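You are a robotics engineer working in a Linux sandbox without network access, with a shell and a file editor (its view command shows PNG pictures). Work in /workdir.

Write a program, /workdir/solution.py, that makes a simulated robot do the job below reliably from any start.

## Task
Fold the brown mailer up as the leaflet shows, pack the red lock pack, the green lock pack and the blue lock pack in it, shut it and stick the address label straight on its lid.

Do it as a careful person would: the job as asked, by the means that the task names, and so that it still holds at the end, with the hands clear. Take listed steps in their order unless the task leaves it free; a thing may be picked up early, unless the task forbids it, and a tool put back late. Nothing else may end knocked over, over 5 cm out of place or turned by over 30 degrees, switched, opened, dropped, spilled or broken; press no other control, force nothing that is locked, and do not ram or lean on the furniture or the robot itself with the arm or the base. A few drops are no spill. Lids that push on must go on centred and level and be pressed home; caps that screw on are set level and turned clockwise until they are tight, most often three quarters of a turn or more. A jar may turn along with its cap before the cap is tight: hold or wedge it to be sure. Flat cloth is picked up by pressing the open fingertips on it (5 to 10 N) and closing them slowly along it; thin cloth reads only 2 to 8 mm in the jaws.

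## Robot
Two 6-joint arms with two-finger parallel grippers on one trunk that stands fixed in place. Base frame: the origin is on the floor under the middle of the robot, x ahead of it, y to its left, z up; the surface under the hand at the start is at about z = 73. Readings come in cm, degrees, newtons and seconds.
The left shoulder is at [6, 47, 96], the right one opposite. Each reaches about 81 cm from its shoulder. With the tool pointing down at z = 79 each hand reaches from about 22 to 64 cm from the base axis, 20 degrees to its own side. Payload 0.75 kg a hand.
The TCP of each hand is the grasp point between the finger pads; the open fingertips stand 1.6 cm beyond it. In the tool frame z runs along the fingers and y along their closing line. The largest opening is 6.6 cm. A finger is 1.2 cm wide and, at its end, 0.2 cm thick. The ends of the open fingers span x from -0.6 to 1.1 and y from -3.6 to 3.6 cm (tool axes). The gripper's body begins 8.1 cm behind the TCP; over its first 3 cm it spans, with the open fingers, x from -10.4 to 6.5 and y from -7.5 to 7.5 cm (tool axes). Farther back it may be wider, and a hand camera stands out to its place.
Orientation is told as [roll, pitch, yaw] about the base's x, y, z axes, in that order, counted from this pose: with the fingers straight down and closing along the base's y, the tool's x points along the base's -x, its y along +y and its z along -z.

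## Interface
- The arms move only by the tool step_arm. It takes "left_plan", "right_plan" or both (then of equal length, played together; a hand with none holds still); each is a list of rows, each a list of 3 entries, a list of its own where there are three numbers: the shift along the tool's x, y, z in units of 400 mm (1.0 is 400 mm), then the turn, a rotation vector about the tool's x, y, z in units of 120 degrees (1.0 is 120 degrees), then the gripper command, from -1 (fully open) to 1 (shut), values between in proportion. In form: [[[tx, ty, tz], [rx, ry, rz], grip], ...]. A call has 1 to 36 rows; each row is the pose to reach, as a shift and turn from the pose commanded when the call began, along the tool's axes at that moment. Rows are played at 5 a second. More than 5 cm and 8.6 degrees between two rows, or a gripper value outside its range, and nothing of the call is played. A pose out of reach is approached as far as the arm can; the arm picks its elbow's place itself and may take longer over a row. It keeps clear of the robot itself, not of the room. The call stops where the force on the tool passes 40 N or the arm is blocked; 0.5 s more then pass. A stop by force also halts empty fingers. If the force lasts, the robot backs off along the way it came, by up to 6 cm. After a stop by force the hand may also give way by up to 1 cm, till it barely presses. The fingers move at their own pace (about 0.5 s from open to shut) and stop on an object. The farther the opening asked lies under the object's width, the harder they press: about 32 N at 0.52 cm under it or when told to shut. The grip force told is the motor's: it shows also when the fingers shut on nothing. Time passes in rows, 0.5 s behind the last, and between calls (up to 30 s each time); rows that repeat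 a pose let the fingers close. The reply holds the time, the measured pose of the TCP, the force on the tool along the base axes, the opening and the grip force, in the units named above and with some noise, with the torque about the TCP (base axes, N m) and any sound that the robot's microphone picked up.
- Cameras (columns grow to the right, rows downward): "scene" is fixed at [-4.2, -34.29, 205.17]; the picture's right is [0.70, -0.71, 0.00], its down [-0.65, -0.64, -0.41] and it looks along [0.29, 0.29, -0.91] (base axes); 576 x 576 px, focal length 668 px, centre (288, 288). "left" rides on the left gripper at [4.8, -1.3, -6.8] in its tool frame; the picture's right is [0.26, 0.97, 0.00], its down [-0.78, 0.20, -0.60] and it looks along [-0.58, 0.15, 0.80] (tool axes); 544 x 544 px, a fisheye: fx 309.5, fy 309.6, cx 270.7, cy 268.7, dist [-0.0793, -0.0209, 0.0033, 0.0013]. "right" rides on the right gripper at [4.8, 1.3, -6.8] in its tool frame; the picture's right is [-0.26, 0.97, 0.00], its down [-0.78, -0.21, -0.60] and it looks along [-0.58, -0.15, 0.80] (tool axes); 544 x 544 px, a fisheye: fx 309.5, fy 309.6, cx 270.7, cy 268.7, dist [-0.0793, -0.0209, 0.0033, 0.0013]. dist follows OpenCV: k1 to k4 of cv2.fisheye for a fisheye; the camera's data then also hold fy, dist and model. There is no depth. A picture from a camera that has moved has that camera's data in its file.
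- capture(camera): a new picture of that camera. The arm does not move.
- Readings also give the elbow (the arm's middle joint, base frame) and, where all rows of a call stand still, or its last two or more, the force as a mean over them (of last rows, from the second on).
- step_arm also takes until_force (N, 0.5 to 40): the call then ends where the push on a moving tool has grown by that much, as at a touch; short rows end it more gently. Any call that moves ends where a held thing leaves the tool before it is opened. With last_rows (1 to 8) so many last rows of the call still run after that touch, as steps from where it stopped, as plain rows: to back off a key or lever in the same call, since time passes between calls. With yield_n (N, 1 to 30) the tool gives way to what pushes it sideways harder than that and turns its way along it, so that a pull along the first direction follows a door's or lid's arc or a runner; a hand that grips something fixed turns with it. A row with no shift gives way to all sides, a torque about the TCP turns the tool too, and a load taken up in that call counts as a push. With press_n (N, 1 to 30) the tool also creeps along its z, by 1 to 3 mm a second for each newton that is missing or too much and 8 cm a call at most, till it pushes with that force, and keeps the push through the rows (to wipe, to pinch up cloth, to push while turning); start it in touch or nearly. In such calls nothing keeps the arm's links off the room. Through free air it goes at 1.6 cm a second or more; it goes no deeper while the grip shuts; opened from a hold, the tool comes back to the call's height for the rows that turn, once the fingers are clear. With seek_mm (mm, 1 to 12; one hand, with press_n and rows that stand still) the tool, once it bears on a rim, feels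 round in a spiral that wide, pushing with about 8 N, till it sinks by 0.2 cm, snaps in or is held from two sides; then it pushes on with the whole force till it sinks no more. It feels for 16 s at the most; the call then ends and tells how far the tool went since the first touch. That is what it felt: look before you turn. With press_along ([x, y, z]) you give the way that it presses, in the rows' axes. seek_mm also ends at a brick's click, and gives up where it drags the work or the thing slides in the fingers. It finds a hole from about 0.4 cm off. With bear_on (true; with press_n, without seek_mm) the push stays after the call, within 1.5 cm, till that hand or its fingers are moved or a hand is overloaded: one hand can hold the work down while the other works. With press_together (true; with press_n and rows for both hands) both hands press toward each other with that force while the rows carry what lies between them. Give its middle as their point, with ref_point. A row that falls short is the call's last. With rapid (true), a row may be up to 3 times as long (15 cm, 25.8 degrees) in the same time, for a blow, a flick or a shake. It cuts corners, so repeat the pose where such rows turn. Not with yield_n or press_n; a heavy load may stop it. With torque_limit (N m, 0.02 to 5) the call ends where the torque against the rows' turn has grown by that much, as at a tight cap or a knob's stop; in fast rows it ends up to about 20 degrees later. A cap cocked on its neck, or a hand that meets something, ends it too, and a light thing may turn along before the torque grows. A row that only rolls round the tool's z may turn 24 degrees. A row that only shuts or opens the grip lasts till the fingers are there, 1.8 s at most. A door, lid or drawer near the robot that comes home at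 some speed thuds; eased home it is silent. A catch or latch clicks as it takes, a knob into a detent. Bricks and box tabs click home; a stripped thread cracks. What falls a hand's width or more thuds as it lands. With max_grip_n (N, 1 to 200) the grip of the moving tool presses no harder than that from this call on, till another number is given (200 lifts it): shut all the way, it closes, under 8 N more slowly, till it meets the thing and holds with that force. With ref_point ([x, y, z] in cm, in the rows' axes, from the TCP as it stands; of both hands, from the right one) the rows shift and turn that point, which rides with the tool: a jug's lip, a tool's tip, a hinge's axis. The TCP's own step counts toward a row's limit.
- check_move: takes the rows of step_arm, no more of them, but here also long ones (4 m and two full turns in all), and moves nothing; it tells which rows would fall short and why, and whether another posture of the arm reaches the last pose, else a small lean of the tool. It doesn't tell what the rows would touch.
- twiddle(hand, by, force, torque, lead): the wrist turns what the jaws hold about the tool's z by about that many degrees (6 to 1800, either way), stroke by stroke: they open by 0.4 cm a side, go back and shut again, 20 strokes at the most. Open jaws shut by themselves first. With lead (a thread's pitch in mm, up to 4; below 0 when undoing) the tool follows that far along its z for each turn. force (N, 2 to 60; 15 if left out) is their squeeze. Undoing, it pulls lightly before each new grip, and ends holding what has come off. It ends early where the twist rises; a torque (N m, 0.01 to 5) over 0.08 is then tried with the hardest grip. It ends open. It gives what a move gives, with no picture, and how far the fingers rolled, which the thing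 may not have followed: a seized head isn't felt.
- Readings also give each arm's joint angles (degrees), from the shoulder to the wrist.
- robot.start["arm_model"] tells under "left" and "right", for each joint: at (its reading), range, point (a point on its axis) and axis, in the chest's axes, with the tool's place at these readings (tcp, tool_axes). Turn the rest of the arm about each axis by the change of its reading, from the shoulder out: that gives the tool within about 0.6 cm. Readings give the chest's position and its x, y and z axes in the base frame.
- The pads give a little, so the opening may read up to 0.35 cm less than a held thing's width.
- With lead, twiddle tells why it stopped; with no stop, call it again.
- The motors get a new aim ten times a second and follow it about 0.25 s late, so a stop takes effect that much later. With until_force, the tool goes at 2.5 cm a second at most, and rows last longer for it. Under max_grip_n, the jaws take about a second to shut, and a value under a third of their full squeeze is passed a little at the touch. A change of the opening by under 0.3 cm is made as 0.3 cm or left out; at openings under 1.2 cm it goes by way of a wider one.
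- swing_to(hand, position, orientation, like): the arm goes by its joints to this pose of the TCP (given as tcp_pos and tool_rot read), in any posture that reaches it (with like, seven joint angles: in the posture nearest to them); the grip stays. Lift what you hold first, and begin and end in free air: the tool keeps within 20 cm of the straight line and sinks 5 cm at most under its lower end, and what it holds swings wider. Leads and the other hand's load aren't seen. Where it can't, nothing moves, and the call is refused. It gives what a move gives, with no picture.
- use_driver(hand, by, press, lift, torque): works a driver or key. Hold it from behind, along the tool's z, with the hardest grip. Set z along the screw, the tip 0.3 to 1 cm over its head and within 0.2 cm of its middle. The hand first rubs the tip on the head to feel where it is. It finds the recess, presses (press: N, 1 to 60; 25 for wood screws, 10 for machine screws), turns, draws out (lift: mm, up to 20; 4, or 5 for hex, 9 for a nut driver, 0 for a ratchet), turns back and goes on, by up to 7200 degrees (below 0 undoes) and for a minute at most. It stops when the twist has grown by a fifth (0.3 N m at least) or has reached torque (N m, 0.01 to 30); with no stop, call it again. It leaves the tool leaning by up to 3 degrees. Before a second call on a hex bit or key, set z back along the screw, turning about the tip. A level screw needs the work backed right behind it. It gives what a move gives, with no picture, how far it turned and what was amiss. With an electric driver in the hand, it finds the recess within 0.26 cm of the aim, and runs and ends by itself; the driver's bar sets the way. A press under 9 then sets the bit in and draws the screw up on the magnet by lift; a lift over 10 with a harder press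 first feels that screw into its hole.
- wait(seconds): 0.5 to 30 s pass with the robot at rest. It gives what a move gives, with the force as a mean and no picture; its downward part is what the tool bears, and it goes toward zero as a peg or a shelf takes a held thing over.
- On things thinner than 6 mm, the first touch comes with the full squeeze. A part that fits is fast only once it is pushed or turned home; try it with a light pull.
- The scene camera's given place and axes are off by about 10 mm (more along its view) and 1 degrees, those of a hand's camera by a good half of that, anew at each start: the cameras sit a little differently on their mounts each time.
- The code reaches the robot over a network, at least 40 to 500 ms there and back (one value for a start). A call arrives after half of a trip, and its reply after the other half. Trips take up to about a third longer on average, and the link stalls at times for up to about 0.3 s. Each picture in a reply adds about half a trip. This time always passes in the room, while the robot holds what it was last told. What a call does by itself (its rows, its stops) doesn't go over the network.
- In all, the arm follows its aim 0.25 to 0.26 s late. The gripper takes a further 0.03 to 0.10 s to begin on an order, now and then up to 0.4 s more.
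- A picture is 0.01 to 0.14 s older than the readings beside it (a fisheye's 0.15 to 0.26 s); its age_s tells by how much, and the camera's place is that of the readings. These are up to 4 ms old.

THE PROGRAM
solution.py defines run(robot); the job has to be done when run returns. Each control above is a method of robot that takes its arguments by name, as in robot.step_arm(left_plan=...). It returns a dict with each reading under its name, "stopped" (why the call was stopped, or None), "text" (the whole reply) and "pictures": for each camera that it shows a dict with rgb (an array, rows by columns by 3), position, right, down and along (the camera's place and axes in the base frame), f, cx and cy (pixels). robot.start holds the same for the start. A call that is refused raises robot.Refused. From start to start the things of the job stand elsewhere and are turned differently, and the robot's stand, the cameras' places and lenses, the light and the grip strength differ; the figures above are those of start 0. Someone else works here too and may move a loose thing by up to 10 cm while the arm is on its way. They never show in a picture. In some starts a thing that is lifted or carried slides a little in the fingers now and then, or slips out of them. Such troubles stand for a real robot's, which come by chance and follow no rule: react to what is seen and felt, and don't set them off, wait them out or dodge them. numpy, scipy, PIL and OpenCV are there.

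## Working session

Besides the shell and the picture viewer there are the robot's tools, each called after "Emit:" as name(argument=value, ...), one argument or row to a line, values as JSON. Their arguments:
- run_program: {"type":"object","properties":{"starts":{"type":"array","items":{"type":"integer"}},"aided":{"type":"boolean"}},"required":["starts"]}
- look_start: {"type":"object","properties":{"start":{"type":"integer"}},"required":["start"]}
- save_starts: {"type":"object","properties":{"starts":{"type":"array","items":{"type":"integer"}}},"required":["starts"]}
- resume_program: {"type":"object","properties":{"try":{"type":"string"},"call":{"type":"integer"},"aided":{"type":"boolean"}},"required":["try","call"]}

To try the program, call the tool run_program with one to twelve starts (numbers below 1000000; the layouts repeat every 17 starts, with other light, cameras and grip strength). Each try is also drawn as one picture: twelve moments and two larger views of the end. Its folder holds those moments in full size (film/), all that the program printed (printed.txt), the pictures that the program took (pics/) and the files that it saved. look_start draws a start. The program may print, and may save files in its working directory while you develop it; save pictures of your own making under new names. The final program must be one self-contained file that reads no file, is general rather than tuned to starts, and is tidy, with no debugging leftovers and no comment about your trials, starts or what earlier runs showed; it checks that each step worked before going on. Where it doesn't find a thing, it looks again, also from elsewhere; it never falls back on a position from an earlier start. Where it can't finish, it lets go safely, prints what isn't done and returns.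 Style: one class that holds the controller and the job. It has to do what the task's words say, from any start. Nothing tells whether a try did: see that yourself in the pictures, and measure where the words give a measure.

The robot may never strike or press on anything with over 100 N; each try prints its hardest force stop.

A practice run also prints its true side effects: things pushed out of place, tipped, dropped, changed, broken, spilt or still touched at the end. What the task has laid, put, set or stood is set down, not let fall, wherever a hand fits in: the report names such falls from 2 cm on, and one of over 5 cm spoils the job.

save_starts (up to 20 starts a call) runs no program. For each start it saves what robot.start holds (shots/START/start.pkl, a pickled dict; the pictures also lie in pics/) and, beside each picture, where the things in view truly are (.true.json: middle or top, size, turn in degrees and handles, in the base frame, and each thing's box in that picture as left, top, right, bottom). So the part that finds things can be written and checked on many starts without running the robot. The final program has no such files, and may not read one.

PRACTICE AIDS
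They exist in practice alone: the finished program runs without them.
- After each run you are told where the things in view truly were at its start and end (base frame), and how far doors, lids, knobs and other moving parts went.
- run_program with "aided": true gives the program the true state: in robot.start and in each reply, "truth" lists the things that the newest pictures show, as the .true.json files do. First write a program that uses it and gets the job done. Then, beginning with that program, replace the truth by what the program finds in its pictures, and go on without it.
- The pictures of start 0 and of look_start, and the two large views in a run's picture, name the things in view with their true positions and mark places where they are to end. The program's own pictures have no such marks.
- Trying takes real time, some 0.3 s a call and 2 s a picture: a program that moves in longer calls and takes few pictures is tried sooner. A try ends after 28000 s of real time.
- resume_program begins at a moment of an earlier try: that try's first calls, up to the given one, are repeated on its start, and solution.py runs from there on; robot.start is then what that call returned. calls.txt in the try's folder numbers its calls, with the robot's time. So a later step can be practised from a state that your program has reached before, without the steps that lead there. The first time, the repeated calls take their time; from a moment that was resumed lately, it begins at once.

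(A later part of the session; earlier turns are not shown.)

View /workdir/tmp/a.png

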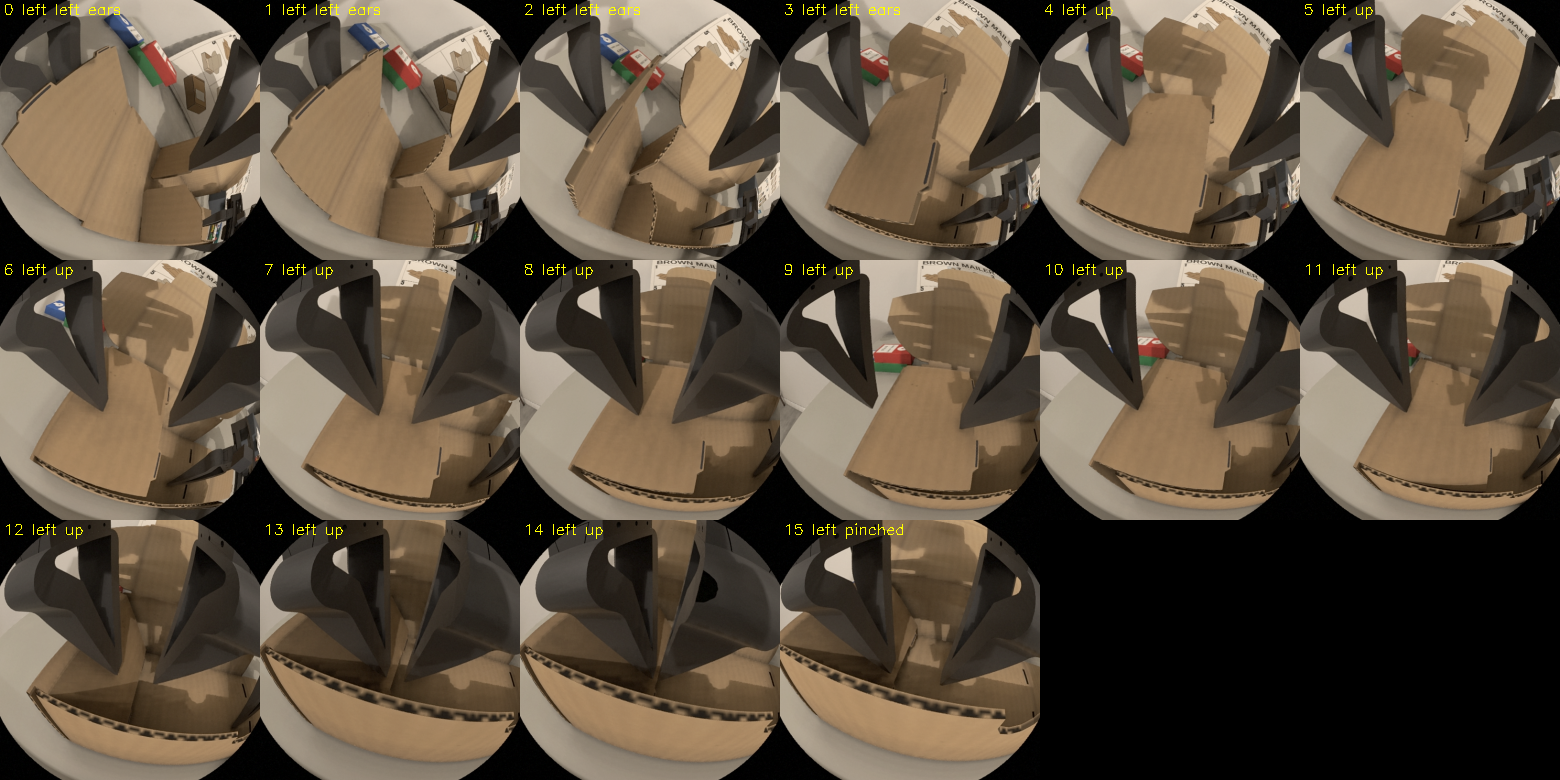

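```bash
cd /workdir && ls && wc -l src/*.py && cat src/00_head.py src/10_motion.py
```

```text
__pycache__
exp
lib
mk.sh
o.sh
pics
runs
shots
solution.py
src
start0
states
tmp
  136 src/00_head.py
  225 src/10_motion.py
  307 src/20_vision.py
   66 src/25_things.py
   86 src/30_hands.py
  116 src/40_packs.py
  185 src/50_fold.py
 1121 total
"""Fold the brown mailer, pack the three lock packs, shut it and label it.

Lengths are in cm and angles in degrees. A pose is a 4 x 4 matrix. The box frame lies
on the table under the middle of the mailer's base, with X toward the lid and Y to the
left. Hand poses in it are written for either hand alike, with Y toward that hand's side.
"""
import cv2
import numpy as np
from scipy.ndimage import gaussian_filter, map_coordinates
from scipy.optimize import least_squares
from scipy.spatial import ConvexHull
from scipy.spatial.transform import Rotation

SIDE = {'left': 1, 'right': -1}
OTHER = {'left': 'right', 'right': 'left'}
TABLE = 73.0
CARD = 0.3
OPEN = 6.6
PACK = np.array([7.2, 4.8, 2.0])
COLOURS = ('red', 'green', 'blue')
JOINTS = [0, 1, 3, 4, 5, 6]
PLAY = np.array([0.14, 0.76, 0.48, 0.15, 0.2, 0.13])  # how far friction lets each joint trail
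STIFFNESS = np.array([130, 500, 500, 140, 140, 60])  # of each joint, in N cm a degree
DOWN = np.diag([-1.0, 1.0, -1.0])
UP = np.array([0.0, 0.0, 1.0])


def turn(vector):
    return Rotation.from_rotvec(np.array(vector, float), degrees=True).as_matrix()


def turn_of(rotation):
    return Rotation.from_matrix(rotation).as_rotvec(degrees=True)


def tool_axes(angles):
    return Rotation.from_euler('xyz', angles, degrees=True).as_matrix() @ DOWN


def frame(rotation=None, origin=(0, 0, 0)):
    pose = np.eye(4)
    if rotation is not None:
        pose[:3, :3] = rotation
    pose[:3, 3] = origin
    return pose


def on_table(x, y, yaw):
    return frame(turn([0, 0, yaw]), [x, y, TABLE])


FLOOR = on_table(0, 0, 0)


def heading(pose):
    return np.degrees(np.arctan2(pose[1, 0], pose[0, 0]))


def inverse(pose):
    return frame(pose[:3, :3].T, -pose[:3, :3].T @ pose[:3, 3])


def carry(pose, points):
    return np.asarray(points, float) @ pose[:3, :3].T + pose[:3, 3]


def unit(vectors):
    vectors = np.asarray(vectors, float)
    return vectors / (np.linalg.norm(vectors, axis=-1, keepdims=True) + 1e-12)


def between(a, b, share):
    swing = turn(share * turn_of(a[:3, :3].T @ b[:3, :3]))
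    return frame(a[:3, :3] @ swing, a[:3, 3] + share * (b[:3, 3] - a[:3, 3]))


def apart(a, b):
    """Distance and angle between two poses."""
    return np.linalg.norm(a[:3, 3] - b[:3, 3]), np.linalg.norm(turn_of(a[:3, :3].T @ b[:3, :3]))


def sin(angle):
    return np.sin(np.radians(angle))


def cos(angle):
    return np.cos(np.radians(angle))


def corners(size):
    """The corners of a block that stands on the origin."""
    return np.array([[x, y, z] for x in (-0.5, 0.5) for y in (-0.5, 0.5) for z in (0, 1)]) * size


def outside(outline, points):
    """How far each point lies outside the convex hull of an outline in the plane (below 0: inside)."""
    sides = ConvexHull(outline[:, :2]).equations
    return (points[..., :2] @ sides[:, :2].T + sides[:, 2]).max(-1)


def blank_panels():
    """The flat blank. Each panel: parent, crease's distance, outward direction, outline."""
    def both(half):
        return half + [(x, -y) for x, y in half[::-1]]

    ear = [(6.3, 9), (6.3, 14.2), (6.6, 14.45), (10.55, 14.45), (11.95, 12.1), (12.1, 9)]
    wing = [(12.5, 8.2), (13.1, 10), (14.2, 11.35), (15.6, 12.45), (17.5, 13.6), (21.1, 13.6), (23.05, 8.2)]
    inner = [(-5.7, 16.3), (-5.5, 22.55), (-4.3, 22.55), (-4.1, 22.85), (-2.2, 22.85), (-1.9, 22.55)]
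    inner += [(-x, y) for x, y in inner[::-1]]
    panels = {
        'base': (None, 0, (0, 0), both([(-5.9, 9.33), (5.9, 9.33)])),
        'front': ('base', 5.9, (-1, 0), both([(-11.0, 0.01), (-12.2, 1.3), (-12.2, 9), (-5.9, 9)])),
        'back': ('base', 5.9, (1, 0), both([(5.9, 9), (12.2, 9)])),
        'lid': ('back', 12.2, (1, 0), both([(12.2, 8.2), (23.7, 8.2)])),
        'tuck': ('lid', 23.7, (1, 0), both([(23.7, 7.75), (27.4, 7.75), (28.8, 7.2), (29.35, 5.8)])),
    }
    for side, s in SIDE.items():
        for name, parent, crease, outline in (
                ('front ear', 'front', 9.0, [(-x, y) for x, y in ear]),
                ('back ear', 'back', 9.0, ear),
                ('wing', 'lid', 8.2, wing),
                ('outer', 'base', 9.33, [(-6.05, 9.33), (-6.05, 15.64), (6.05, 15.64), (6.05, 9.33)]),
                ('top', f'{side} outer', 15.64, [(-6.05, 15.64), (-5.7, 16.3), (5.7, 16.3), (6.05, 15.64)]),
                ('inner', f'{side} top', 16.3, inner)):
            panels[f'{side} {name}'] = (parent, crease, (0, s), [(x, s * y) for x, y in outline])
    return panels


PANELS = blank_panels()
NAMES = list(PANELS)


class Failed(Exception):
    """A step could not be done."""


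class MailerJob:
    """Drives the two arms through the job and watches the work with the hand cameras."""

    def __init__(self, robot):
        self.robot = robot
        self.now = robot.start
        self.chain, self.mount, self.sent, self.aim, self.width = {}, {}, {}, {}, {}
        self.offset = {hand: np.zeros(6) for hand in SIDE}  # true joint angles less the read ones
        self.sag = {hand: 0.2 * np.eye(6)[1] for hand in SIDE}  # where the joints rest beside their command
        self.slack = {hand: np.zeros(6) for hand in SIDE}  # the side of its play each joint is driven on
        self.force = {hand: np.zeros(3) for hand in SIDE}  # what each fingertip is meant to push with
        self.bend = {hand: np.zeros(6) for hand in SIDE}  # how far that force bends the joints
        self.mount_error = {hand: frame() for hand in SIDE}
        self.grey = {}
        self.box = on_table(28, 0, 0)
        self.fold = dict.fromkeys(NAMES, 0.0)
        self.line = 0.0  # the y on which the mailer is worked on
        self.packs = {}
        self.prepare_blank()
        for hand in SIDE:
            self.chain[hand] = self.read_chain(robot.start['arm_model'][hand])
            self.mount[hand] = inverse(self.read_pose(hand)) @ self.camera_pose(robot.start['pictures'][hand])
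            self.width[hand] = OPEN
            self.sent[hand] = self.read_pose(hand)
            self.aim[hand] = self.joints(hand)

    # ------------------------------------------------------------------ arms

    def read_chain(self, model):
        axes = unit(np.array(model['axis'])[JOINTS])
        chest = np.array(self.now['chest position'])
        tool = Rotation.from_matrix(np.array(model['tool_axes']).T).as_matrix()
        return dict(zero=np.array(model['at'])[JOINTS], limits=np.array(model['range'])[JOINTS],
                    points=np.array(model['point'])[JOINTS] + chest, axes=axes,
                    cross=np.array([np.cross(np.eye(3), axis) for axis in axes]),
                    tool=frame(tool, np.array(model['tcp']) + chest))

    def forward(self, hand, joints, jacobian=False):
        chain = self.chain[hand]
        rotation, origin, points, axes = np.eye(3), np.zeros(3), [], []
        for point, axis, cross, angle in zip(chain['points'], chain['axes'], chain['cross'], joints - chain['zero']):
            points.append(rotation @ point + origin)
            axes.append(rotation @ axis)
            step = np.eye(3) + sin(angle) * cross + (1 - cos(angle)) * cross @ cross
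            origin = origin + rotation @ (point - step @ point)
            rotation = rotation @ step
        pose = frame(rotation, origin) @ chain['tool']
        if not jacobian:
            return pose
        return pose, np.vstack([np.cross(axes, pose[:3, 3] - np.array(points)).T, np.transpose(axes)])

    def solve(self, hand, goal, joints=None):
        """Joint angles for a tool pose, as near to it as the arm gets with its elbow and wrist bent the usual way."""
        limits = self.chain[hand]['limits']
        low = np.maximum(limits[:, 0] + 2, [-180, -180, 12, -160, 12, -180]) + self.offset[hand]
        high = np.minimum(limits[:, 1] - 1.5, [180, 180, 180, 160, 180, 180]) + self.offset[hand]
        if joints is None:
            joints = np.array([45, 25, 85, 0, 70, 45.0])
            twist = (inverse(self.forward(hand, joints)) @ goal)[:2, :2]
            spin = np.degrees(np.arctan2(twist[1, 0] - twist[0, 1], np.trace(twist)))
            joints[5] += spin * np.sign(self.chain[hand]['axes'][5] @ self.chain[hand]['tool'][:3, 2])
            tries = [self.solve(hand, goal, np.clip(joints + [0, 0, 0, 0, 0, lap], low, high))
                     for lap in (0, -360, 360) if abs(joints[5] + lap) < 260]
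            return min(tries, key=lambda joints: np.dot(apart(self.forward(hand, joints), goal), [5, 1]))
        weight = np.array([1, 1, 1, 12, 12, 12])
        for _ in range(40):
            pose, jacobian = self.forward(hand, joints, True)
            miss = np.r_[goal[:3, 3] - pose[:3, 3], np.radians(turn_of(goal[:3, :3] @ pose[:3, :3].T))] * weight
            jacobian = jacobian * weight[:, None]
            pull = jacobian.T @ miss
            jacobian[:, ((joints <= low) & (pull < 0)) | ((joints >= high) & (pull > 0))] = 0
            step = np.degrees(np.linalg.solve(jacobian.T @ jacobian + 0.3 * np.eye(6), jacobian.T @ miss))
            joints = np.clip(joints + step * min(1, 15 / (np.abs(step).max() + 1e-9)), low, high)
            if np.abs(step).max() < 0.01:
                break
        return joints

    def route(self, hand, way):
        """The waypoints, with more between them where a wide turn has to follow the wrist's own joints."""
        last, joints, route = (self.aimed(hand), self.width[hand]), self.aim[hand] + self.offset[hand], []
        for pose, width, force in way:
            goal = self.solve(hand, pose)
            count = int(np.abs(goal - joints)[3:].max() / 21) + 1
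            for share in np.arange(1, count) / count:
                turned = self.forward(hand, joints + share * (goal - joints))[:3, :3]
                route.append((frame(turned, between(last[0], pose, share)[:3, 3]), last[1] + share * (width - last[1]), force))
            route.append((pose, width, force))
            last, joints = (pose, width), goal
        return route

    def read_pose(self, hand):
        return frame(tool_axes(self.now[hand + '_tool_rot']), self.now[hand + '_tcp_pos'])

    def joints(self, hand, pose=None):
        """The joint angles as read, refined by the finer reading of the tool's pose."""
        goal = self.read_pose(hand) if pose is None else pose
        joints = np.array(self.now[hand + '_joint angles'])[JOINTS]
        weight = np.array([1, 1, 1, 20, 20, 20])
        for _ in range(4):
            pose, jacobian = self.forward(hand, joints, True)
            miss = np.r_[goal[:3, 3] - pose[:3, 3], np.radians(turn_of(goal[:3, :3] @ pose[:3, :3].T))] * weight
            jacobian = jacobian * weight[:, None]
            joints = joints + np.degrees(np.linalg.solve(jacobian.T @ jacobian + np.eye(6), jacobian.T @ miss))
        return joints

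    def tool(self, hand):
        """Where the tool truly is."""
        return self.forward(hand, self.joints(hand) + self.offset[hand])

    def aimed(self, hand):
        """Where the tool was last meant to be."""
        return self.forward(hand, self.aim[hand] + self.offset[hand])

    def move(self, left=None, right=None, pace=3.0, touching=False, rest=0, **options):
        """Take the hands through their waypoints, each (pose, opening, force); False if that was cut short.

        In free air the way starts from the measured pose, and what is missed at its end
        corrects the estimate of the sag.
        """
        ways = {hand: way if isinstance(way, list) else [way]
                for hand, way in (('left', left), ('right', right)) if way is not None}
        if not touching:
            self.restart(ways)
            ways = {hand: self.route(hand, way) for hand, way in ways.items()}
        last = {hand: (self.aimed(hand), self.width[hand], self.force[hand]) for hand in ways}
        rows = []
        for index in range(max(map(len, ways.values()))):
            goal = {hand: way[min(index, len(way) - 1)] for hand, way in ways.items()}
            gaps = np.array([[*apart(last[hand][0], goal[hand][0]), np.linalg.norm(goal[hand][2] - last[hand][2])]
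                             for hand in ways])
            count = max(1, int(np.ceil((gaps / [pace, min(7.0, 6 * pace), 4.0]).max() - 0.02)))
            for share in np.arange(1, count + 1) / count:
                rows.append({})
                for hand in ways:
                    width, force = (a + share * (b - a) for a, b in zip(last[hand][1:], goal[hand][1:]))
                    rows[-1][hand] = self.lead(hand, between(last[hand][0], goal[hand][0], share), force), width
            last = goal
        done = self.play(rows + rows[-1:] * rest, **options)
        if not done:
            self.restart(ways)
        elif not touching:
            for hand in ways:
                miss = np.clip(self.joints(hand) - self.aim[hand], -1, 1)
                self.sag[hand] = np.clip(self.sag[hand] + 0.25 * miss * np.abs(self.slack[hand]), -2, 2)
        return done

    def restart(self, hands):
        for hand in hands:
            self.aim[hand], self.force[hand], self.bend[hand] = self.joints(hand), np.zeros(3), np.zeros(6)

    def lead(self, hand, pose, force):
        """The command that brings the tool from its last aim to this true pose, pushing with this force.

        The joints are led by what the force bends them and by their friction's play.
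        """
        joints = self.solve(hand, pose, self.aim[hand] + self.offset[hand]) - self.offset[hand]
        bend = self.forward(hand, joints, True)[1].T @ np.r_[force, np.cross(1.6 * pose[:3, 2], force)] / STIFFNESS
        step = joints + bend - self.aim[hand] - self.bend[hand]
        self.slack[hand] = np.clip(self.slack[hand] + step / 0.1, -1, 1)
        self.aim[hand], self.force[hand], self.bend[hand] = joints, force, bend
        lever = np.linalg.norm((pose[:3, 3] - 12 * pose[:3, 2] - self.chain[hand]['points'][1])[:2]) / 50
        shoulder = np.eye(6)[1] * (lever - 0.8)  # the shoulder sags and sticks more, the farther the arm reaches
        return self.forward(hand, joints + bend - self.sag[hand] - shoulder + (PLAY + 0.55 * shoulder) * self.slack[hand])

    def play(self, rows, **options):
        """Send rows of {hand: (command, opening)}, split to the limits of step_arm."""
        last, steps = {hand: self.sent[hand] for hand in rows[0]}, []
        for row in rows:
            gaps = np.array([apart(last[hand], row[hand][0]) for hand in row])
            count = max(1, int(np.ceil((gaps / [4.8, 8.4]).max())))
            steps += [{hand: (between(last[hand], pose, (k + 1) / count), width) for hand, (pose, width) in row.items()}
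                      for k in range(count)]
            last = {hand: row[hand][0] for hand in row}
        for first in range(0, len(steps), 36):
            part, plans = steps[first:first + 36], {}
            for hand in last:
                shifts = [(inverse(self.sent[hand]) @ row[hand][0], row[hand][1]) for row in part]
                plans[hand + '_plan'] = [[(shift[:3, 3] / 40).tolist(), (turn_of(shift[:3, :3]) / 120).tolist(),
                                          float(np.clip(1 - 2 * width / OPEN, -1, 1))] for shift, width in shifts]
            self.now = self.robot.step_arm(**plans, **options)
            short = [hand for hand in last if self.now['stopped'] or f'{hand} hand out of reach' in self.now['text']]
            for hand in last:
                self.sent[hand] = self.read_pose(hand) if hand in short else part[-1][hand][0]
                self.width[hand] = part[-1][hand][1]
            if short:
                return False
        return True

    def go(self, left=None, right=None, within=0.25, **options):
        """Move through free air, then take up what the hands still miss."""
        ways = {hand: way if isinstance(way, list) else [way]
                for hand, way in (('left', left), ('right', right)) if way is not None}
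        done = self.move(**ways, **options)
        for _ in range(2):
            off = {hand: way[-1] for hand, way in ways.items() if apart(self.tool(hand), self.aimed(hand))[0] > within}
            if done and off:
                done = self.move(**off)
        return done

    def grip(self, hand, width, **options):
        self.play([{hand: (self.sent[hand], width)}] * 3, **options)

    def tip(self, hand, point, angles, width=0.0, finger=0, place=None, force=(0, 0, 0)):
        """The waypoint that puts a fingertip on a point of the box frame (Y toward this hand's side).

        The angles are the wrist's lean toward its own side, its lean ahead and its spin. Finger -1
        is the one on the hand's own side at no spin, 1 the other, 0 the middle between them.
        """
        s = -SIDE[hand]
        rotation = Rotation.from_euler('XYZ', np.multiply(angles, [s, 1, s]), degrees=True).as_matrix() @ DOWN
        end = [0.25, s * finger * (width / 2 + 0.1), 1.6]
        pose = frame(rotation, np.array(point, float) * [1, -s, 1] - rotation @ end)
        place = self.box if place is None else place
        return place @ pose, width, place[:3, :3] @ np.multiply(force, [1, -s, 1])

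    def tip_at(self, hand, finger=0):
        """Where that fingertip is, in the same terms."""
        s = -SIDE[hand]
        end = [0.25, s * finger * (self.now[hand + '_width'] / 2 + 0.1), 1.6]
        return carry(inverse(self.box) @ self.tool(hand), end) * [1, -s, 1]

    def shifted(self, hand, shift, width=None, force=(0, 0, 0)):
        """The waypoint that lies this far, in base axes, from the last aim."""
        return frame(None, shift) @ self.aimed(hand), self.width[hand] if width is None else width, np.array(force, float)
```

```bash
cd /workdir && cat src/20_vision.py src/25_things.py
```

```text
    # ------------------------------------------------------------------ pictures

    @staticmethod
    def camera_pose(shot):
        axes = np.stack([shot['right'], shot['down'], shot['along']], 1)
        return frame(Rotation.from_matrix(axes).as_matrix(), shot['position'])

    def picture(self, hand):
        return self.develop(hand, self.robot.capture(camera=hand)['pictures'][hand])

    def develop(self, hand, shot):
        """A view: the picture, its camera's true pose, its colours and what the hands may hide."""
        joints = self.joints(hand, self.camera_pose(shot) @ inverse(self.mount[hand]))
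        view = dict(hand=hand, joints=joints, lens=np.array(shot['dist']), rgb=shot['rgb'],
                    focus=np.array([shot['f'], shot['fy']]), centre=np.array([shot['cx'], shot['cy']]))
        self.place_camera(view)
        smooth = np.log(gaussian_filter(shot['rgb'].astype(np.float32), (0.8, 0.8, 0)) + 4)
        view['light'] = smooth.mean(-1)
        view['hidden'] = self.hidden_by_hands(view)
        tint = np.stack([smooth[..., 0] - smooth[..., 2], smooth[..., 0] - smooth[..., 1]], -1)
        if hand not in self.grey:
            self.grey[hand] = self.table_tint(view, tint)
        warm, red = np.moveaxis(tint - self.grey[hand], -1, 0)
        view['warm'], view['red'] = warm, red
        view['card'] = (np.clip((warm - 0.08) / 0.24, 0, 1) * np.clip((0.62 * warm + 0.14 - red) / 0.08, 0, 1)
                        * np.clip((view['light'] - 2.9) / 0.3, 0, 1))
        return view

    def place_camera(self, view):
        hand = view['hand']
        view['pose'] = self.forward(hand, view['joints'] + self.offset[hand]) @ self.mount[hand] @ self.mount_error[hand]

    def table_tint(self, view, tint):
        """The colour cast of this camera, from the greyer part of what lies on the table."""
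        spots = np.array([[x, y, TABLE] for x in range(20, 60) for y in range(-30, 30)])
        pixels = self.project(view, spots)
        clear = (self.sample(view['hidden'], pixels, 1) < 0.5) & (self.sample(view['light'], pixels) > 4.2)
        tints = np.stack([self.sample(tint[..., k], pixels[clear]) for k in range(2)], 1)
        return np.median(tints[tints[:, 0] < np.percentile(tints[:, 0], 10) + 0.15], axis=0)

    @staticmethod
    def project(view, points, pose=None):
        seen = carry(inverse(view['pose'] if pose is None else pose), points)
        radius = np.hypot(seen[..., 0], seen[..., 1]) + 1e-9
        angle = np.arctan2(radius, seen[..., 2])
        near = np.minimum(angle, 1.3)
        bent = near * np.polyval(np.r_[view['lens'][::-1], 1], near * near) + angle - near
        return view['centre'] + view['focus'] * seen[..., :2] * (bent / radius)[..., None]

    @staticmethod
    def rays(view, pixels):
        """Directions in the base frame along which these pixels look."""
        flat = (np.asarray(pixels, float) - view['centre']) / view['focus']
        bent = np.linalg.norm(flat, axis=-1, keepdims=True) + 1e-9
        angles = np.linspace(0, 1.3, 200)
        angle = np.interp(bent, angles * np.polyval(np.r_[view['lens'][::-1], 1], angles ** 2), angles)
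        return np.concatenate([flat / bent * np.sin(angle), np.cos(angle)], -1) @ view['pose'][:3, :3].T

    @staticmethod
    def sample(image, pixels, beyond=0.0):
        return map_coordinates(image, [pixels[..., 1], pixels[..., 0]], order=1, cval=beyond)

    @staticmethod
    def hand_blocks(width, body=True):
        """The corners of the convex blocks that make up a hand, in its tool frame."""
        def block(*levels):
            return np.array([[x, y, z] for xs, ys, z in levels for x in xs for y in ys])

        blocks = []
        for s in (1, -1):
            tip = ((-0.3, 0.8), s * (width / 2 + np.array([0, 0.2])), 1.6)
            root = ((-2.7, 2.7), s * (width / 2 + np.array([0.4, 2.8])), -5.3)
            slide = ((-2.7, 2.7), s * (width / 2 + np.array([-1.0, 3.6])), -7.8)
            blocks += [block(tip, root), block(root, slide)]
        if body:
            blocks += [block(((-2.5, 2), (-7.6, 7.6), -7.8), ((-2.5, 2), (-7.6, 7.6), -10.6)),
                       block(((2, 6.6), (-3, 3), -6.8), ((2, 6.6), (-3, 3), -10.5)),
                       block(((-11.8, -2), (-2.4, 2.4), -9.2), ((-11.8, -2), (-2.4, 2.4), -14.3)),
                       block(((-3.5, 3.5), (-3.5, 3.5), -10.6), ((-3.5, 3.5), (-3.5, 3.5), -24))]
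        return blocks

    def hidden_by_hands(self, view):
        """A mask of what the hands or the robot's platform may cover, and of the picture's dark rim."""
        hand, mask = view['hand'], np.zeros(view['rgb'].shape[:2], np.uint8)
        own = view['pose'] @ inverse(self.mount[hand] @ self.mount_error[hand])
        blocks = [carry(own, block) for block in self.hand_blocks(self.now[hand + '_width'], body=False)]
        blocks += [carry(self.tool(OTHER[hand]), block) for block in self.hand_blocks(self.now[OTHER[hand] + '_width'])]
        blocks += [np.array([[x, y + dy, z] for x in (8, 18) for dy in (0, 10) for z in (77.5, 83.7)])
                   for y in range(-50, 50, 10)]
        shares = np.linspace(0, 1, 7)[:, None, None, None]
        for block in blocks:
            points = (block[:, None] * shares + block[None] * (1 - shares)).reshape(-1, 3)
            ahead = unit(carry(inverse(view['pose']), points))[:, 2] > 0.25
            if ahead.sum() > 2:
                cv2.fillConvexPoly(mask, cv2.convexHull(self.project(view, points[ahead]).astype(np.int32)), 1)
        rows, columns = np.indices(mask.shape)
        mask[np.hypot(columns - view['centre'][0], rows - view['centre'][1]) > 292] = 1
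        return cv2.dilate(mask, np.ones((13, 13), np.uint8)).astype(np.float32)

    # ------------------------------------------------------------------ the mailer in pictures

    def prepare_blank(self):
        """A map of which panel lies where on the flat blank, and sample points along all outlines."""
        self.panel_map = np.full((1280, 1280), -1, np.int16)
        rim = []
        for index, (_, _, _, outline) in enumerate(PANELS.values()):
            outline = np.array(outline, float)
            cv2.fillPoly(self.panel_map, [np.round((outline[:, ::-1] + 32) * 20).astype(np.int32)], index)
            for a, b in zip(outline, np.roll(outline, -1, 0)):
                length = np.linalg.norm(b - a)
                if length > 1.2:
                    rim += [[index, *(a + (b - a) * share / length), CARD / 2, *(b - a) / length, 0]
                            for share in np.linspace(0.4, length - 0.4, int(length / 0.55))]
        rim = np.array(rim)
        self.rings = [np.array([[*np.add(a, np.subtract(b, a) * share), CARD / 2] for a, b in zip(outline, outline[1:] + outline[:1])
                                for share in (0, 0.25, 0.5, 0.75)]) for *_, outline in PANELS.values()]
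        self.rim_panel, self.rim_point, self.rim_along = rim[:, 0].astype(int), rim[:, 1:4], rim[:, 4:]

    @staticmethod
    def panel_poses(box, fold):
        """For each panel, the pose that takes the flat blank's coordinates to where it is."""
        poses = {'base': box}
        for name, (parent, crease, (x, y), _) in list(PANELS.items())[1:]:
            pivot, cross = np.array([x * crease, y * crease, CARD / 2]), np.array([[0, 0, -x], [0, 0, -y], [x, y, 0]])
            rotation = np.eye(3) + sin(fold[name]) * cross + (1 - cos(fold[name])) * cross @ cross
            poses[name] = poses[parent] @ frame(rotation, pivot - rotation @ pivot)
        return np.array(list(poses.values()))

    def first_hit(self, poses, eye, directions):
        """For each ray, the index of the nearest panel that it meets (-1 for none) and how far off that is."""
        hit, depth = np.full(len(directions), -1), np.full(len(directions), np.inf)
        for index, pose in enumerate(poses):
            start, along = (eye - pose[:3, 3]) @ pose[:3, :3], directions @ pose[:3, :3]
            reach = (CARD / 2 - start[2]) / (along[:, 2] + 1e-9)
            cells = np.clip((start[:2] + reach[:, None] * along[:, :2] + 32) * 20 + 0.5, 0, 1279).astype(int)
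            met = (self.panel_map[cells[:, 0], cells[:, 1]] == index) & (reach > 0) & (reach < depth)
            hit[met], depth[met] = index, reach[met]
        return hit, depth

    @staticmethod
    def placed(poses, panels, points):
        return np.einsum('nij,nj->ni', poses[panels, :3, :3], points) + poses[panels, :3, 3]

    def contour(self, view, poses):
        """The card's visible edges: panel, point on the blank, pixel, outward normal, and whether free of card behind."""
        eye, panels = view['pose'][:3, 3], self.rim_panel
        points = self.placed(poses, panels, self.rim_point)
        along = np.einsum('nij,nj->ni', poses[panels, :3, :3], self.rim_along)
        sight = unit(points - eye)
        across = unit(np.cross(along, sight))
        (one, near), (two, far) = (self.first_hit(poses, eye, unit(sight + s * 0.013 * across)) for s in (1, -1))
        flip = one == panels
        across[flip] *= -1
        beyond, gap = np.where(flip, two, one), np.where(flip, far, near) - np.linalg.norm(points - eye, axis=1)
        normals = poses[:, :3, 2]
        flush = (beyond >= 0) & (np.abs((normals[panels] * normals[beyond]).sum(1)) > 0.93) & (np.abs(gap) < 1.0)
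        keep = ((one == panels) != (two == panels)) & ~flush & (gap > -0.8)
        flat = self.rim_point + np.sign((normals[panels] * across).sum(1))[:, None] * [0, 0, CARD / 2]
        points = self.placed(poses, panels, flat)
        pixels = self.project(view, points)
        tangent = unit(self.project(view, points + 0.05 * along) - pixels)
        normal = tangent[:, ::-1] * [1, -1]
        normal *= np.sign(((self.project(view, points + 0.05 * across) - pixels) * normal).sum(1))[:, None]
        keep &= self.sample(view['hidden'], pixels, 1) < 0.5
        return panels[keep], flat[keep], pixels[keep], normal[keep], beyond[keep] < 0

    def match_edges(self, view, poses, reach):
        """Where the picture shows each predicted edge, searched along its normal."""
        panels, flat, pixels, normal, free = self.contour(view, poses)
        steps = np.arange(-reach - 4, reach + 4.1, 0.5)
        line = pixels[:, None] + steps[:, None] * normal[:, None]
        card, light = self.sample(view['card'], line), self.sample(view['light'], line)
        covered = self.sample(view['hidden'], line, 1) > 0.5
        outline = 0.5 * (card[:, :-16] - card[:, 16:]) * 0.5 + 0.4 * (card[:, 4:-12] - card[:, 12:-4])
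        outline += 0.35 * (card[:, 6:-10] - card[:, 10:-6])
        inner = np.minimum(np.abs(light[:, 6:-10] - light[:, 10:-6]) * 4, 1) * np.minimum(card[:, 2:-14], card[:, 14:-2])
        score = np.where(free[:, None], outline, inner) * ~covered[:, 8:-8]
        best = (score * (1 - 0.4 * (steps[8:-8] / reach) ** 2)).argmax(1)
        found = score[np.arange(len(best)), best] > np.where(free, 0.4, 0.25)
        return dict(panels=panels, flat=flat, normal=normal, free=free, found=found,
                    pixels=pixels + steps[8:-8][best][:, None] * normal)

    def track(self, views, box, fold, loose=None, box_spread=3.0, camera_spread=(0.3, 0.08), reaches=(16, 10, 6, 4, 3)):
        """Fit the box's place, the loose creases (name: spread) and a small error of each camera to the edges.

        Gives the box, the creases, the cameras' poses and the last matches, with how far off each is.
        """
        loose = loose or {}
        spread = np.r_[box_spread * np.array([1, 1, 4]), list(loose.values()),
                       np.tile(np.repeat(camera_spread, 3), len(views))]

        def unpack(x):
            x = x * spread
            angles = {**fold, **{name: fold[name] + change for name, change in zip(loose, x[3:])}}
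            errors = x[3 + len(loose):].reshape(-1, 6)
            cameras = [view['pose'] @ frame(turn(e[:3]), e[3:]) for view, e in zip(views, errors)]
            return box @ frame(turn([0, 0, x[2]]), [x[0], x[1], 0]), angles, cameras

        def misses(x):
            place, angles, cameras = unpack(x)
            poses = self.panel_poses(place, angles)
            return np.concatenate([((self.project(view, self.placed(poses, m['panels'], m['flat']), camera)
                                     - m['pixels']) * m['normal']).sum(1)
                                   for view, camera, m in zip(views, cameras, matches)])

        x = np.zeros(len(spread))
        for reach in reaches:
            place, angles, cameras = unpack(x)
            poses = self.panel_poses(place, angles)
            matches = [self.match_edges({**view, 'pose': camera}, poses, reach) for view, camera in zip(views, cameras)]
            edges = {key: np.concatenate([m[key] for m in matches]) for key in ('panels', 'free', 'found')}
            miss = misses(x)
            slope = np.stack([(misses(x + 1e-3 * step) - miss) * 1e3 for step in np.eye(len(x))], 1)
            scale, step = max(1.0, reach / 4), np.zeros(len(x))
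            for _ in range(8):
                weight = edges['found'] * np.where(edges['free'], 1, 0.4) / (1 + ((miss + slope @ step) / scale) ** 2)
                weighted = slope.T * weight / (3 * scale) ** 2
                step = -np.linalg.solve(weighted @ slope + np.eye(len(x)), weighted @ miss + x)
            x = x + step
        edges['miss'] = np.abs(misses(x))
        edges['good'] = edges['found'] & (edges['miss'] < 2)
        return (*unpack(x), edges)

    def search(self, views, fold, around, span, turns, grain):
        """The place of the box, within a span of a guess, that best covers the brown in the views."""
        poses, probes = self.panel_poses(around, fold), []
        for view in views:
            panels, flat, pixels, normal, free = self.contour({**view, 'hidden': 0 * view['hidden']}, poses)
            take = np.flatnonzero(free)[::max(1, free.sum() // 70)]
            points = self.placed(poses, panels[take], flat[take])
            depth = np.linalg.norm(points - view['pose'][:3, 3], axis=1, keepdims=True)
            outward = unit(self.rays(view, pixels[take] + 2 * normal[take]) - self.rays(view, pixels[take]))
            inside, outside = (carry(inverse(around), points + s * outward * (0.6 * grain + 0.01 * depth)) for s in (-1, 1))
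            evidence = np.where(view['hidden'] > 0.5, 0, 2 * view['card'] - 1)
            probes.append((view, gaussian_filter(evidence, 2), inside, outside))
        steps = np.arange(-span, span + 0.01, grain)
        shifts = np.array([[x, y, 0] for x in steps for y in steps])
        best, most = around, -np.inf
        for yaw in turns:
            turned, score = around @ frame(turn([0, 0, yaw])), 0
            for view, evidence, inside, outside in probes:
                card, clear = (self.sample(evidence, self.project(view, carry(turned, points) + shifts[:, None]))
                               for points in (inside, outside))
                score = score + (card + np.minimum(card, -clear)).sum(1)
            if score.max() > most:
                best, most = frame(None, shifts[score.argmax()]) @ turned, score.max()
        return best

    def cover(self, views, box, fold):
        """How many more brown pixels than others the mailer would cover in these views."""
        points = [carry(pose, ring) for pose, ring in zip(self.panel_poses(box, fold), self.rings)]
        ends, total = np.cumsum([len(ring) for ring in self.rings])[:-1], 0.0
        for view in views:
            mask = np.zeros(view['card'].shape, np.uint8)
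            for ring in np.split(np.round(self.project(view, np.concatenate(points)) * 4).astype(np.int32), ends):
                cv2.fillPoly(mask, [ring], 1, shift=2)
            total += ((2 * view['card'] - 1) * (1 - view['hidden']))[mask > 0].sum()
        return total

    def scan(self, views, box, fold, name):
        """The angle of a crease that suits the outline in the views best; in doubt, the nearest to the expected one."""
        angles = np.r_[fold[name], np.arange(-40, 126, 5.0)]
        covers = [self.cover(views, box, {**fold, name: angle}) - 4 * abs(angle - fold[name]) for angle in angles]
        return angles[np.argmax(covers)]

    # ------------------------------------------------------------------ calibration

    def calibrate(self):
        """Find the flat blank, and from views of it the joints' offsets and the cameras' seats."""
        stations = (([33, 17, 92], [0, 10, 0]), ([31, 14, 85], [0, 0, -45]), ([32, 13, 85], [32, 0, 0]),
                    ([33, 17, 85], [25, 0, 90]), ([31, 18, 85], [0, 0, 75]))
        views = []
        for point, angles in stations:
            self.move(**{hand: self.tip(hand, np.subtract(point, TABLE * UP), angles, OPEN, place=FLOOR)
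                         for hand in SIDE}, pace=4.0, rest=2)
            views += [self.picture(hand) for hand in SIDE]
        if not self.adjust(views):
            raise Failed('the flat mailer was not found')
        return views

    def adjust(self, views):
        self.box = self.search(views[:2], self.fold, on_table(28, 0, 5), 18, range(-48, 49, 6), 2.0)
        sightings = []
        for view in views:
            start = self.search([view], self.fold, self.box, 3, range(-9, 10, 3), 0.75)
            _, _, (camera,), edges = self.track([view], start, self.fold, box_spread=1e-3, camera_spread=(3, 1),
                                                reaches=(24, 20, 14, 9, 6, 4, 3))
            if edges['good'].sum() > max(40, 0.4 * len(edges['good'])):
                sightings.append((view, inverse(start) @ camera))
        spread = np.tile([1, 1, 1, 2.5, 1.5, 1.5, 0.5, 0.5, 0.5, 0.35, 0.35, 0.35], 2)

        def misses(x):
            self.box, found = on_table(*x[:3]), []
            for hand, values in zip(SIDE, x[3:].reshape(2, 12)):
                self.offset[hand], self.mount_error[hand] = values[:6], frame(turn(values[6:9]), values[9:])
            for view, seen in sightings:
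                self.place_camera(view)
                error = view['pose'] @ inverse(self.box @ seen)
                below = np.r_[view['pose'][:2, 3] + 6 * view['pose'][:2, 2], TABLE]
                found += [*(carry(error, below) - below) / 0.1, *turn_of(error[:3, :3]) / 0.4]
            return np.r_[found, x[3:] / spread]

        fit = least_squares(misses, np.r_[self.box[:2, 3], heading(self.box), np.zeros(24)], loss='soft_l1')
        errors = np.linalg.norm(misses(fit.x)[:-24].reshape(-1, 6), axis=1)
        return all(sum(view['hand'] == hand and error < 5 for (view, _), error in zip(sightings, errors)) >= 4
                   for hand in SIDE)


    # ------------------------------------------------------------------ packs and label in pictures

    @staticmethod
    def paint(view, colour):
        """Where the picture shows a pack's colour."""
        warm, red = view['warm'], view['red']
        mask = {'red': (red > 0.7) & (warm > 0.7), 'green': (red < -0.4) & (warm - red > 0.1),
                'blue': (warm < -0.55) & (warm - red < -0.25)}[colour]
        mask = (mask & (view['hidden'] < 0.5) & (view['light'] > 2.6)).astype(np.uint8)
        return cv2.morphologyEx(mask, cv2.MORPH_OPEN, np.ones((2, 2), np.uint8), anchor=(0, 0)) & mask

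    def on_level(self, view, pixels, height):
        """The points that these pixels show, if they lie this high over the table."""
        eye, rays = view['pose'][:3, 3], self.rays(view, pixels)
        return eye + rays * ((TABLE + height - eye[2]) / np.minimum(rays[..., 2:], -1e-3))

    def see_pack(self, view, colour, level=0.0):
        """A pack's pose from its outline and how well that is seen, or None."""
        pixels = np.argwhere(self.paint(view, colour))[:, ::-1]
        spots = self.on_level(view, pixels, level + 1.5)
        near = (spots[:, 0] > 14) & (spots[:, 0] < 72) & (spots[:, 1] > -28) & (spots[:, 1] < 44)
        pixels, spots, found = pixels[near], spots[near], []
        while len(pixels) > 40 and len(found) < 3:
            part = np.linalg.norm(spots - np.median(spots[np.linalg.norm(spots - spots[0], axis=1) < 9], 0), axis=1) < 7
            part[0] = True
            if part.sum() > 40:
                found.append(self.fit_pack(view, pixels[part], spots[part].mean(0), level))
            pixels, spots = pixels[~part], spots[~part]
        return max((sight for sight in found if sight[1] > 0), key=lambda sight: sight[1], default=None)

    def fit_pack(self, view, pixels, middle, level):
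        def filled(points):
            hull = cv2.convexHull(np.round(points * 8).astype(np.int32))
            return cv2.fillConvexPoly(np.zeros(view['hidden'].shape, np.uint8), hull, 1, shift=3)

        def pose(x):
            return frame(turn([0, 0, x[2]]), [x[0], x[1], TABLE + level])

        def outline(x):
            return self.project(view, carry(pose(x), corners(PACK)))

        seen, clear = filled(pixels), view['hidden'] < 0.5
        rim = np.argwhere(seen > cv2.erode(seen, np.ones((3, 3), np.uint8)))[::2, ::-1]
        free = self.sample(cv2.dilate(view['hidden'], np.ones((7, 7), np.uint8)), rim) < 0.5

        def misses(x):
            miss = outside(outline(x), rim)
            return np.r_[np.where(free, miss, np.maximum(miss, 0)), 0.3 * (x[:2] - middle[:2])]

        x = min((least_squares(misses, [*middle[:2], yaw], loss='soft_l1', x_scale=[1, 1, 15], max_nfev=20)
                 for yaw in (0, 60, 120)), key=lambda fit: fit.cost).x
        model = filled(outline(x))
        overlap = (seen & model)[clear].sum() / max(1, (seen | model)[clear].sum())
        shown = model[clear].sum() / max(1, model.sum())
        return pose(x), (overlap > 0.78 and shown > 0.5) * overlap * shown ** 3 * np.sqrt(model.sum())

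    def see_packs(self, views, colours=COLOURS):
        """Note the best sighting of each pack in these views; gives the colours that were seen."""
        seen = []
        for colour in colours:
            sights = [sight for sight in (self.see_pack(view, colour) for view in views) if sight]
            if sights:
                self.packs[colour] = max(sights, key=lambda sight: sight[1])[0]
                seen.append(colour)
        return seen
```

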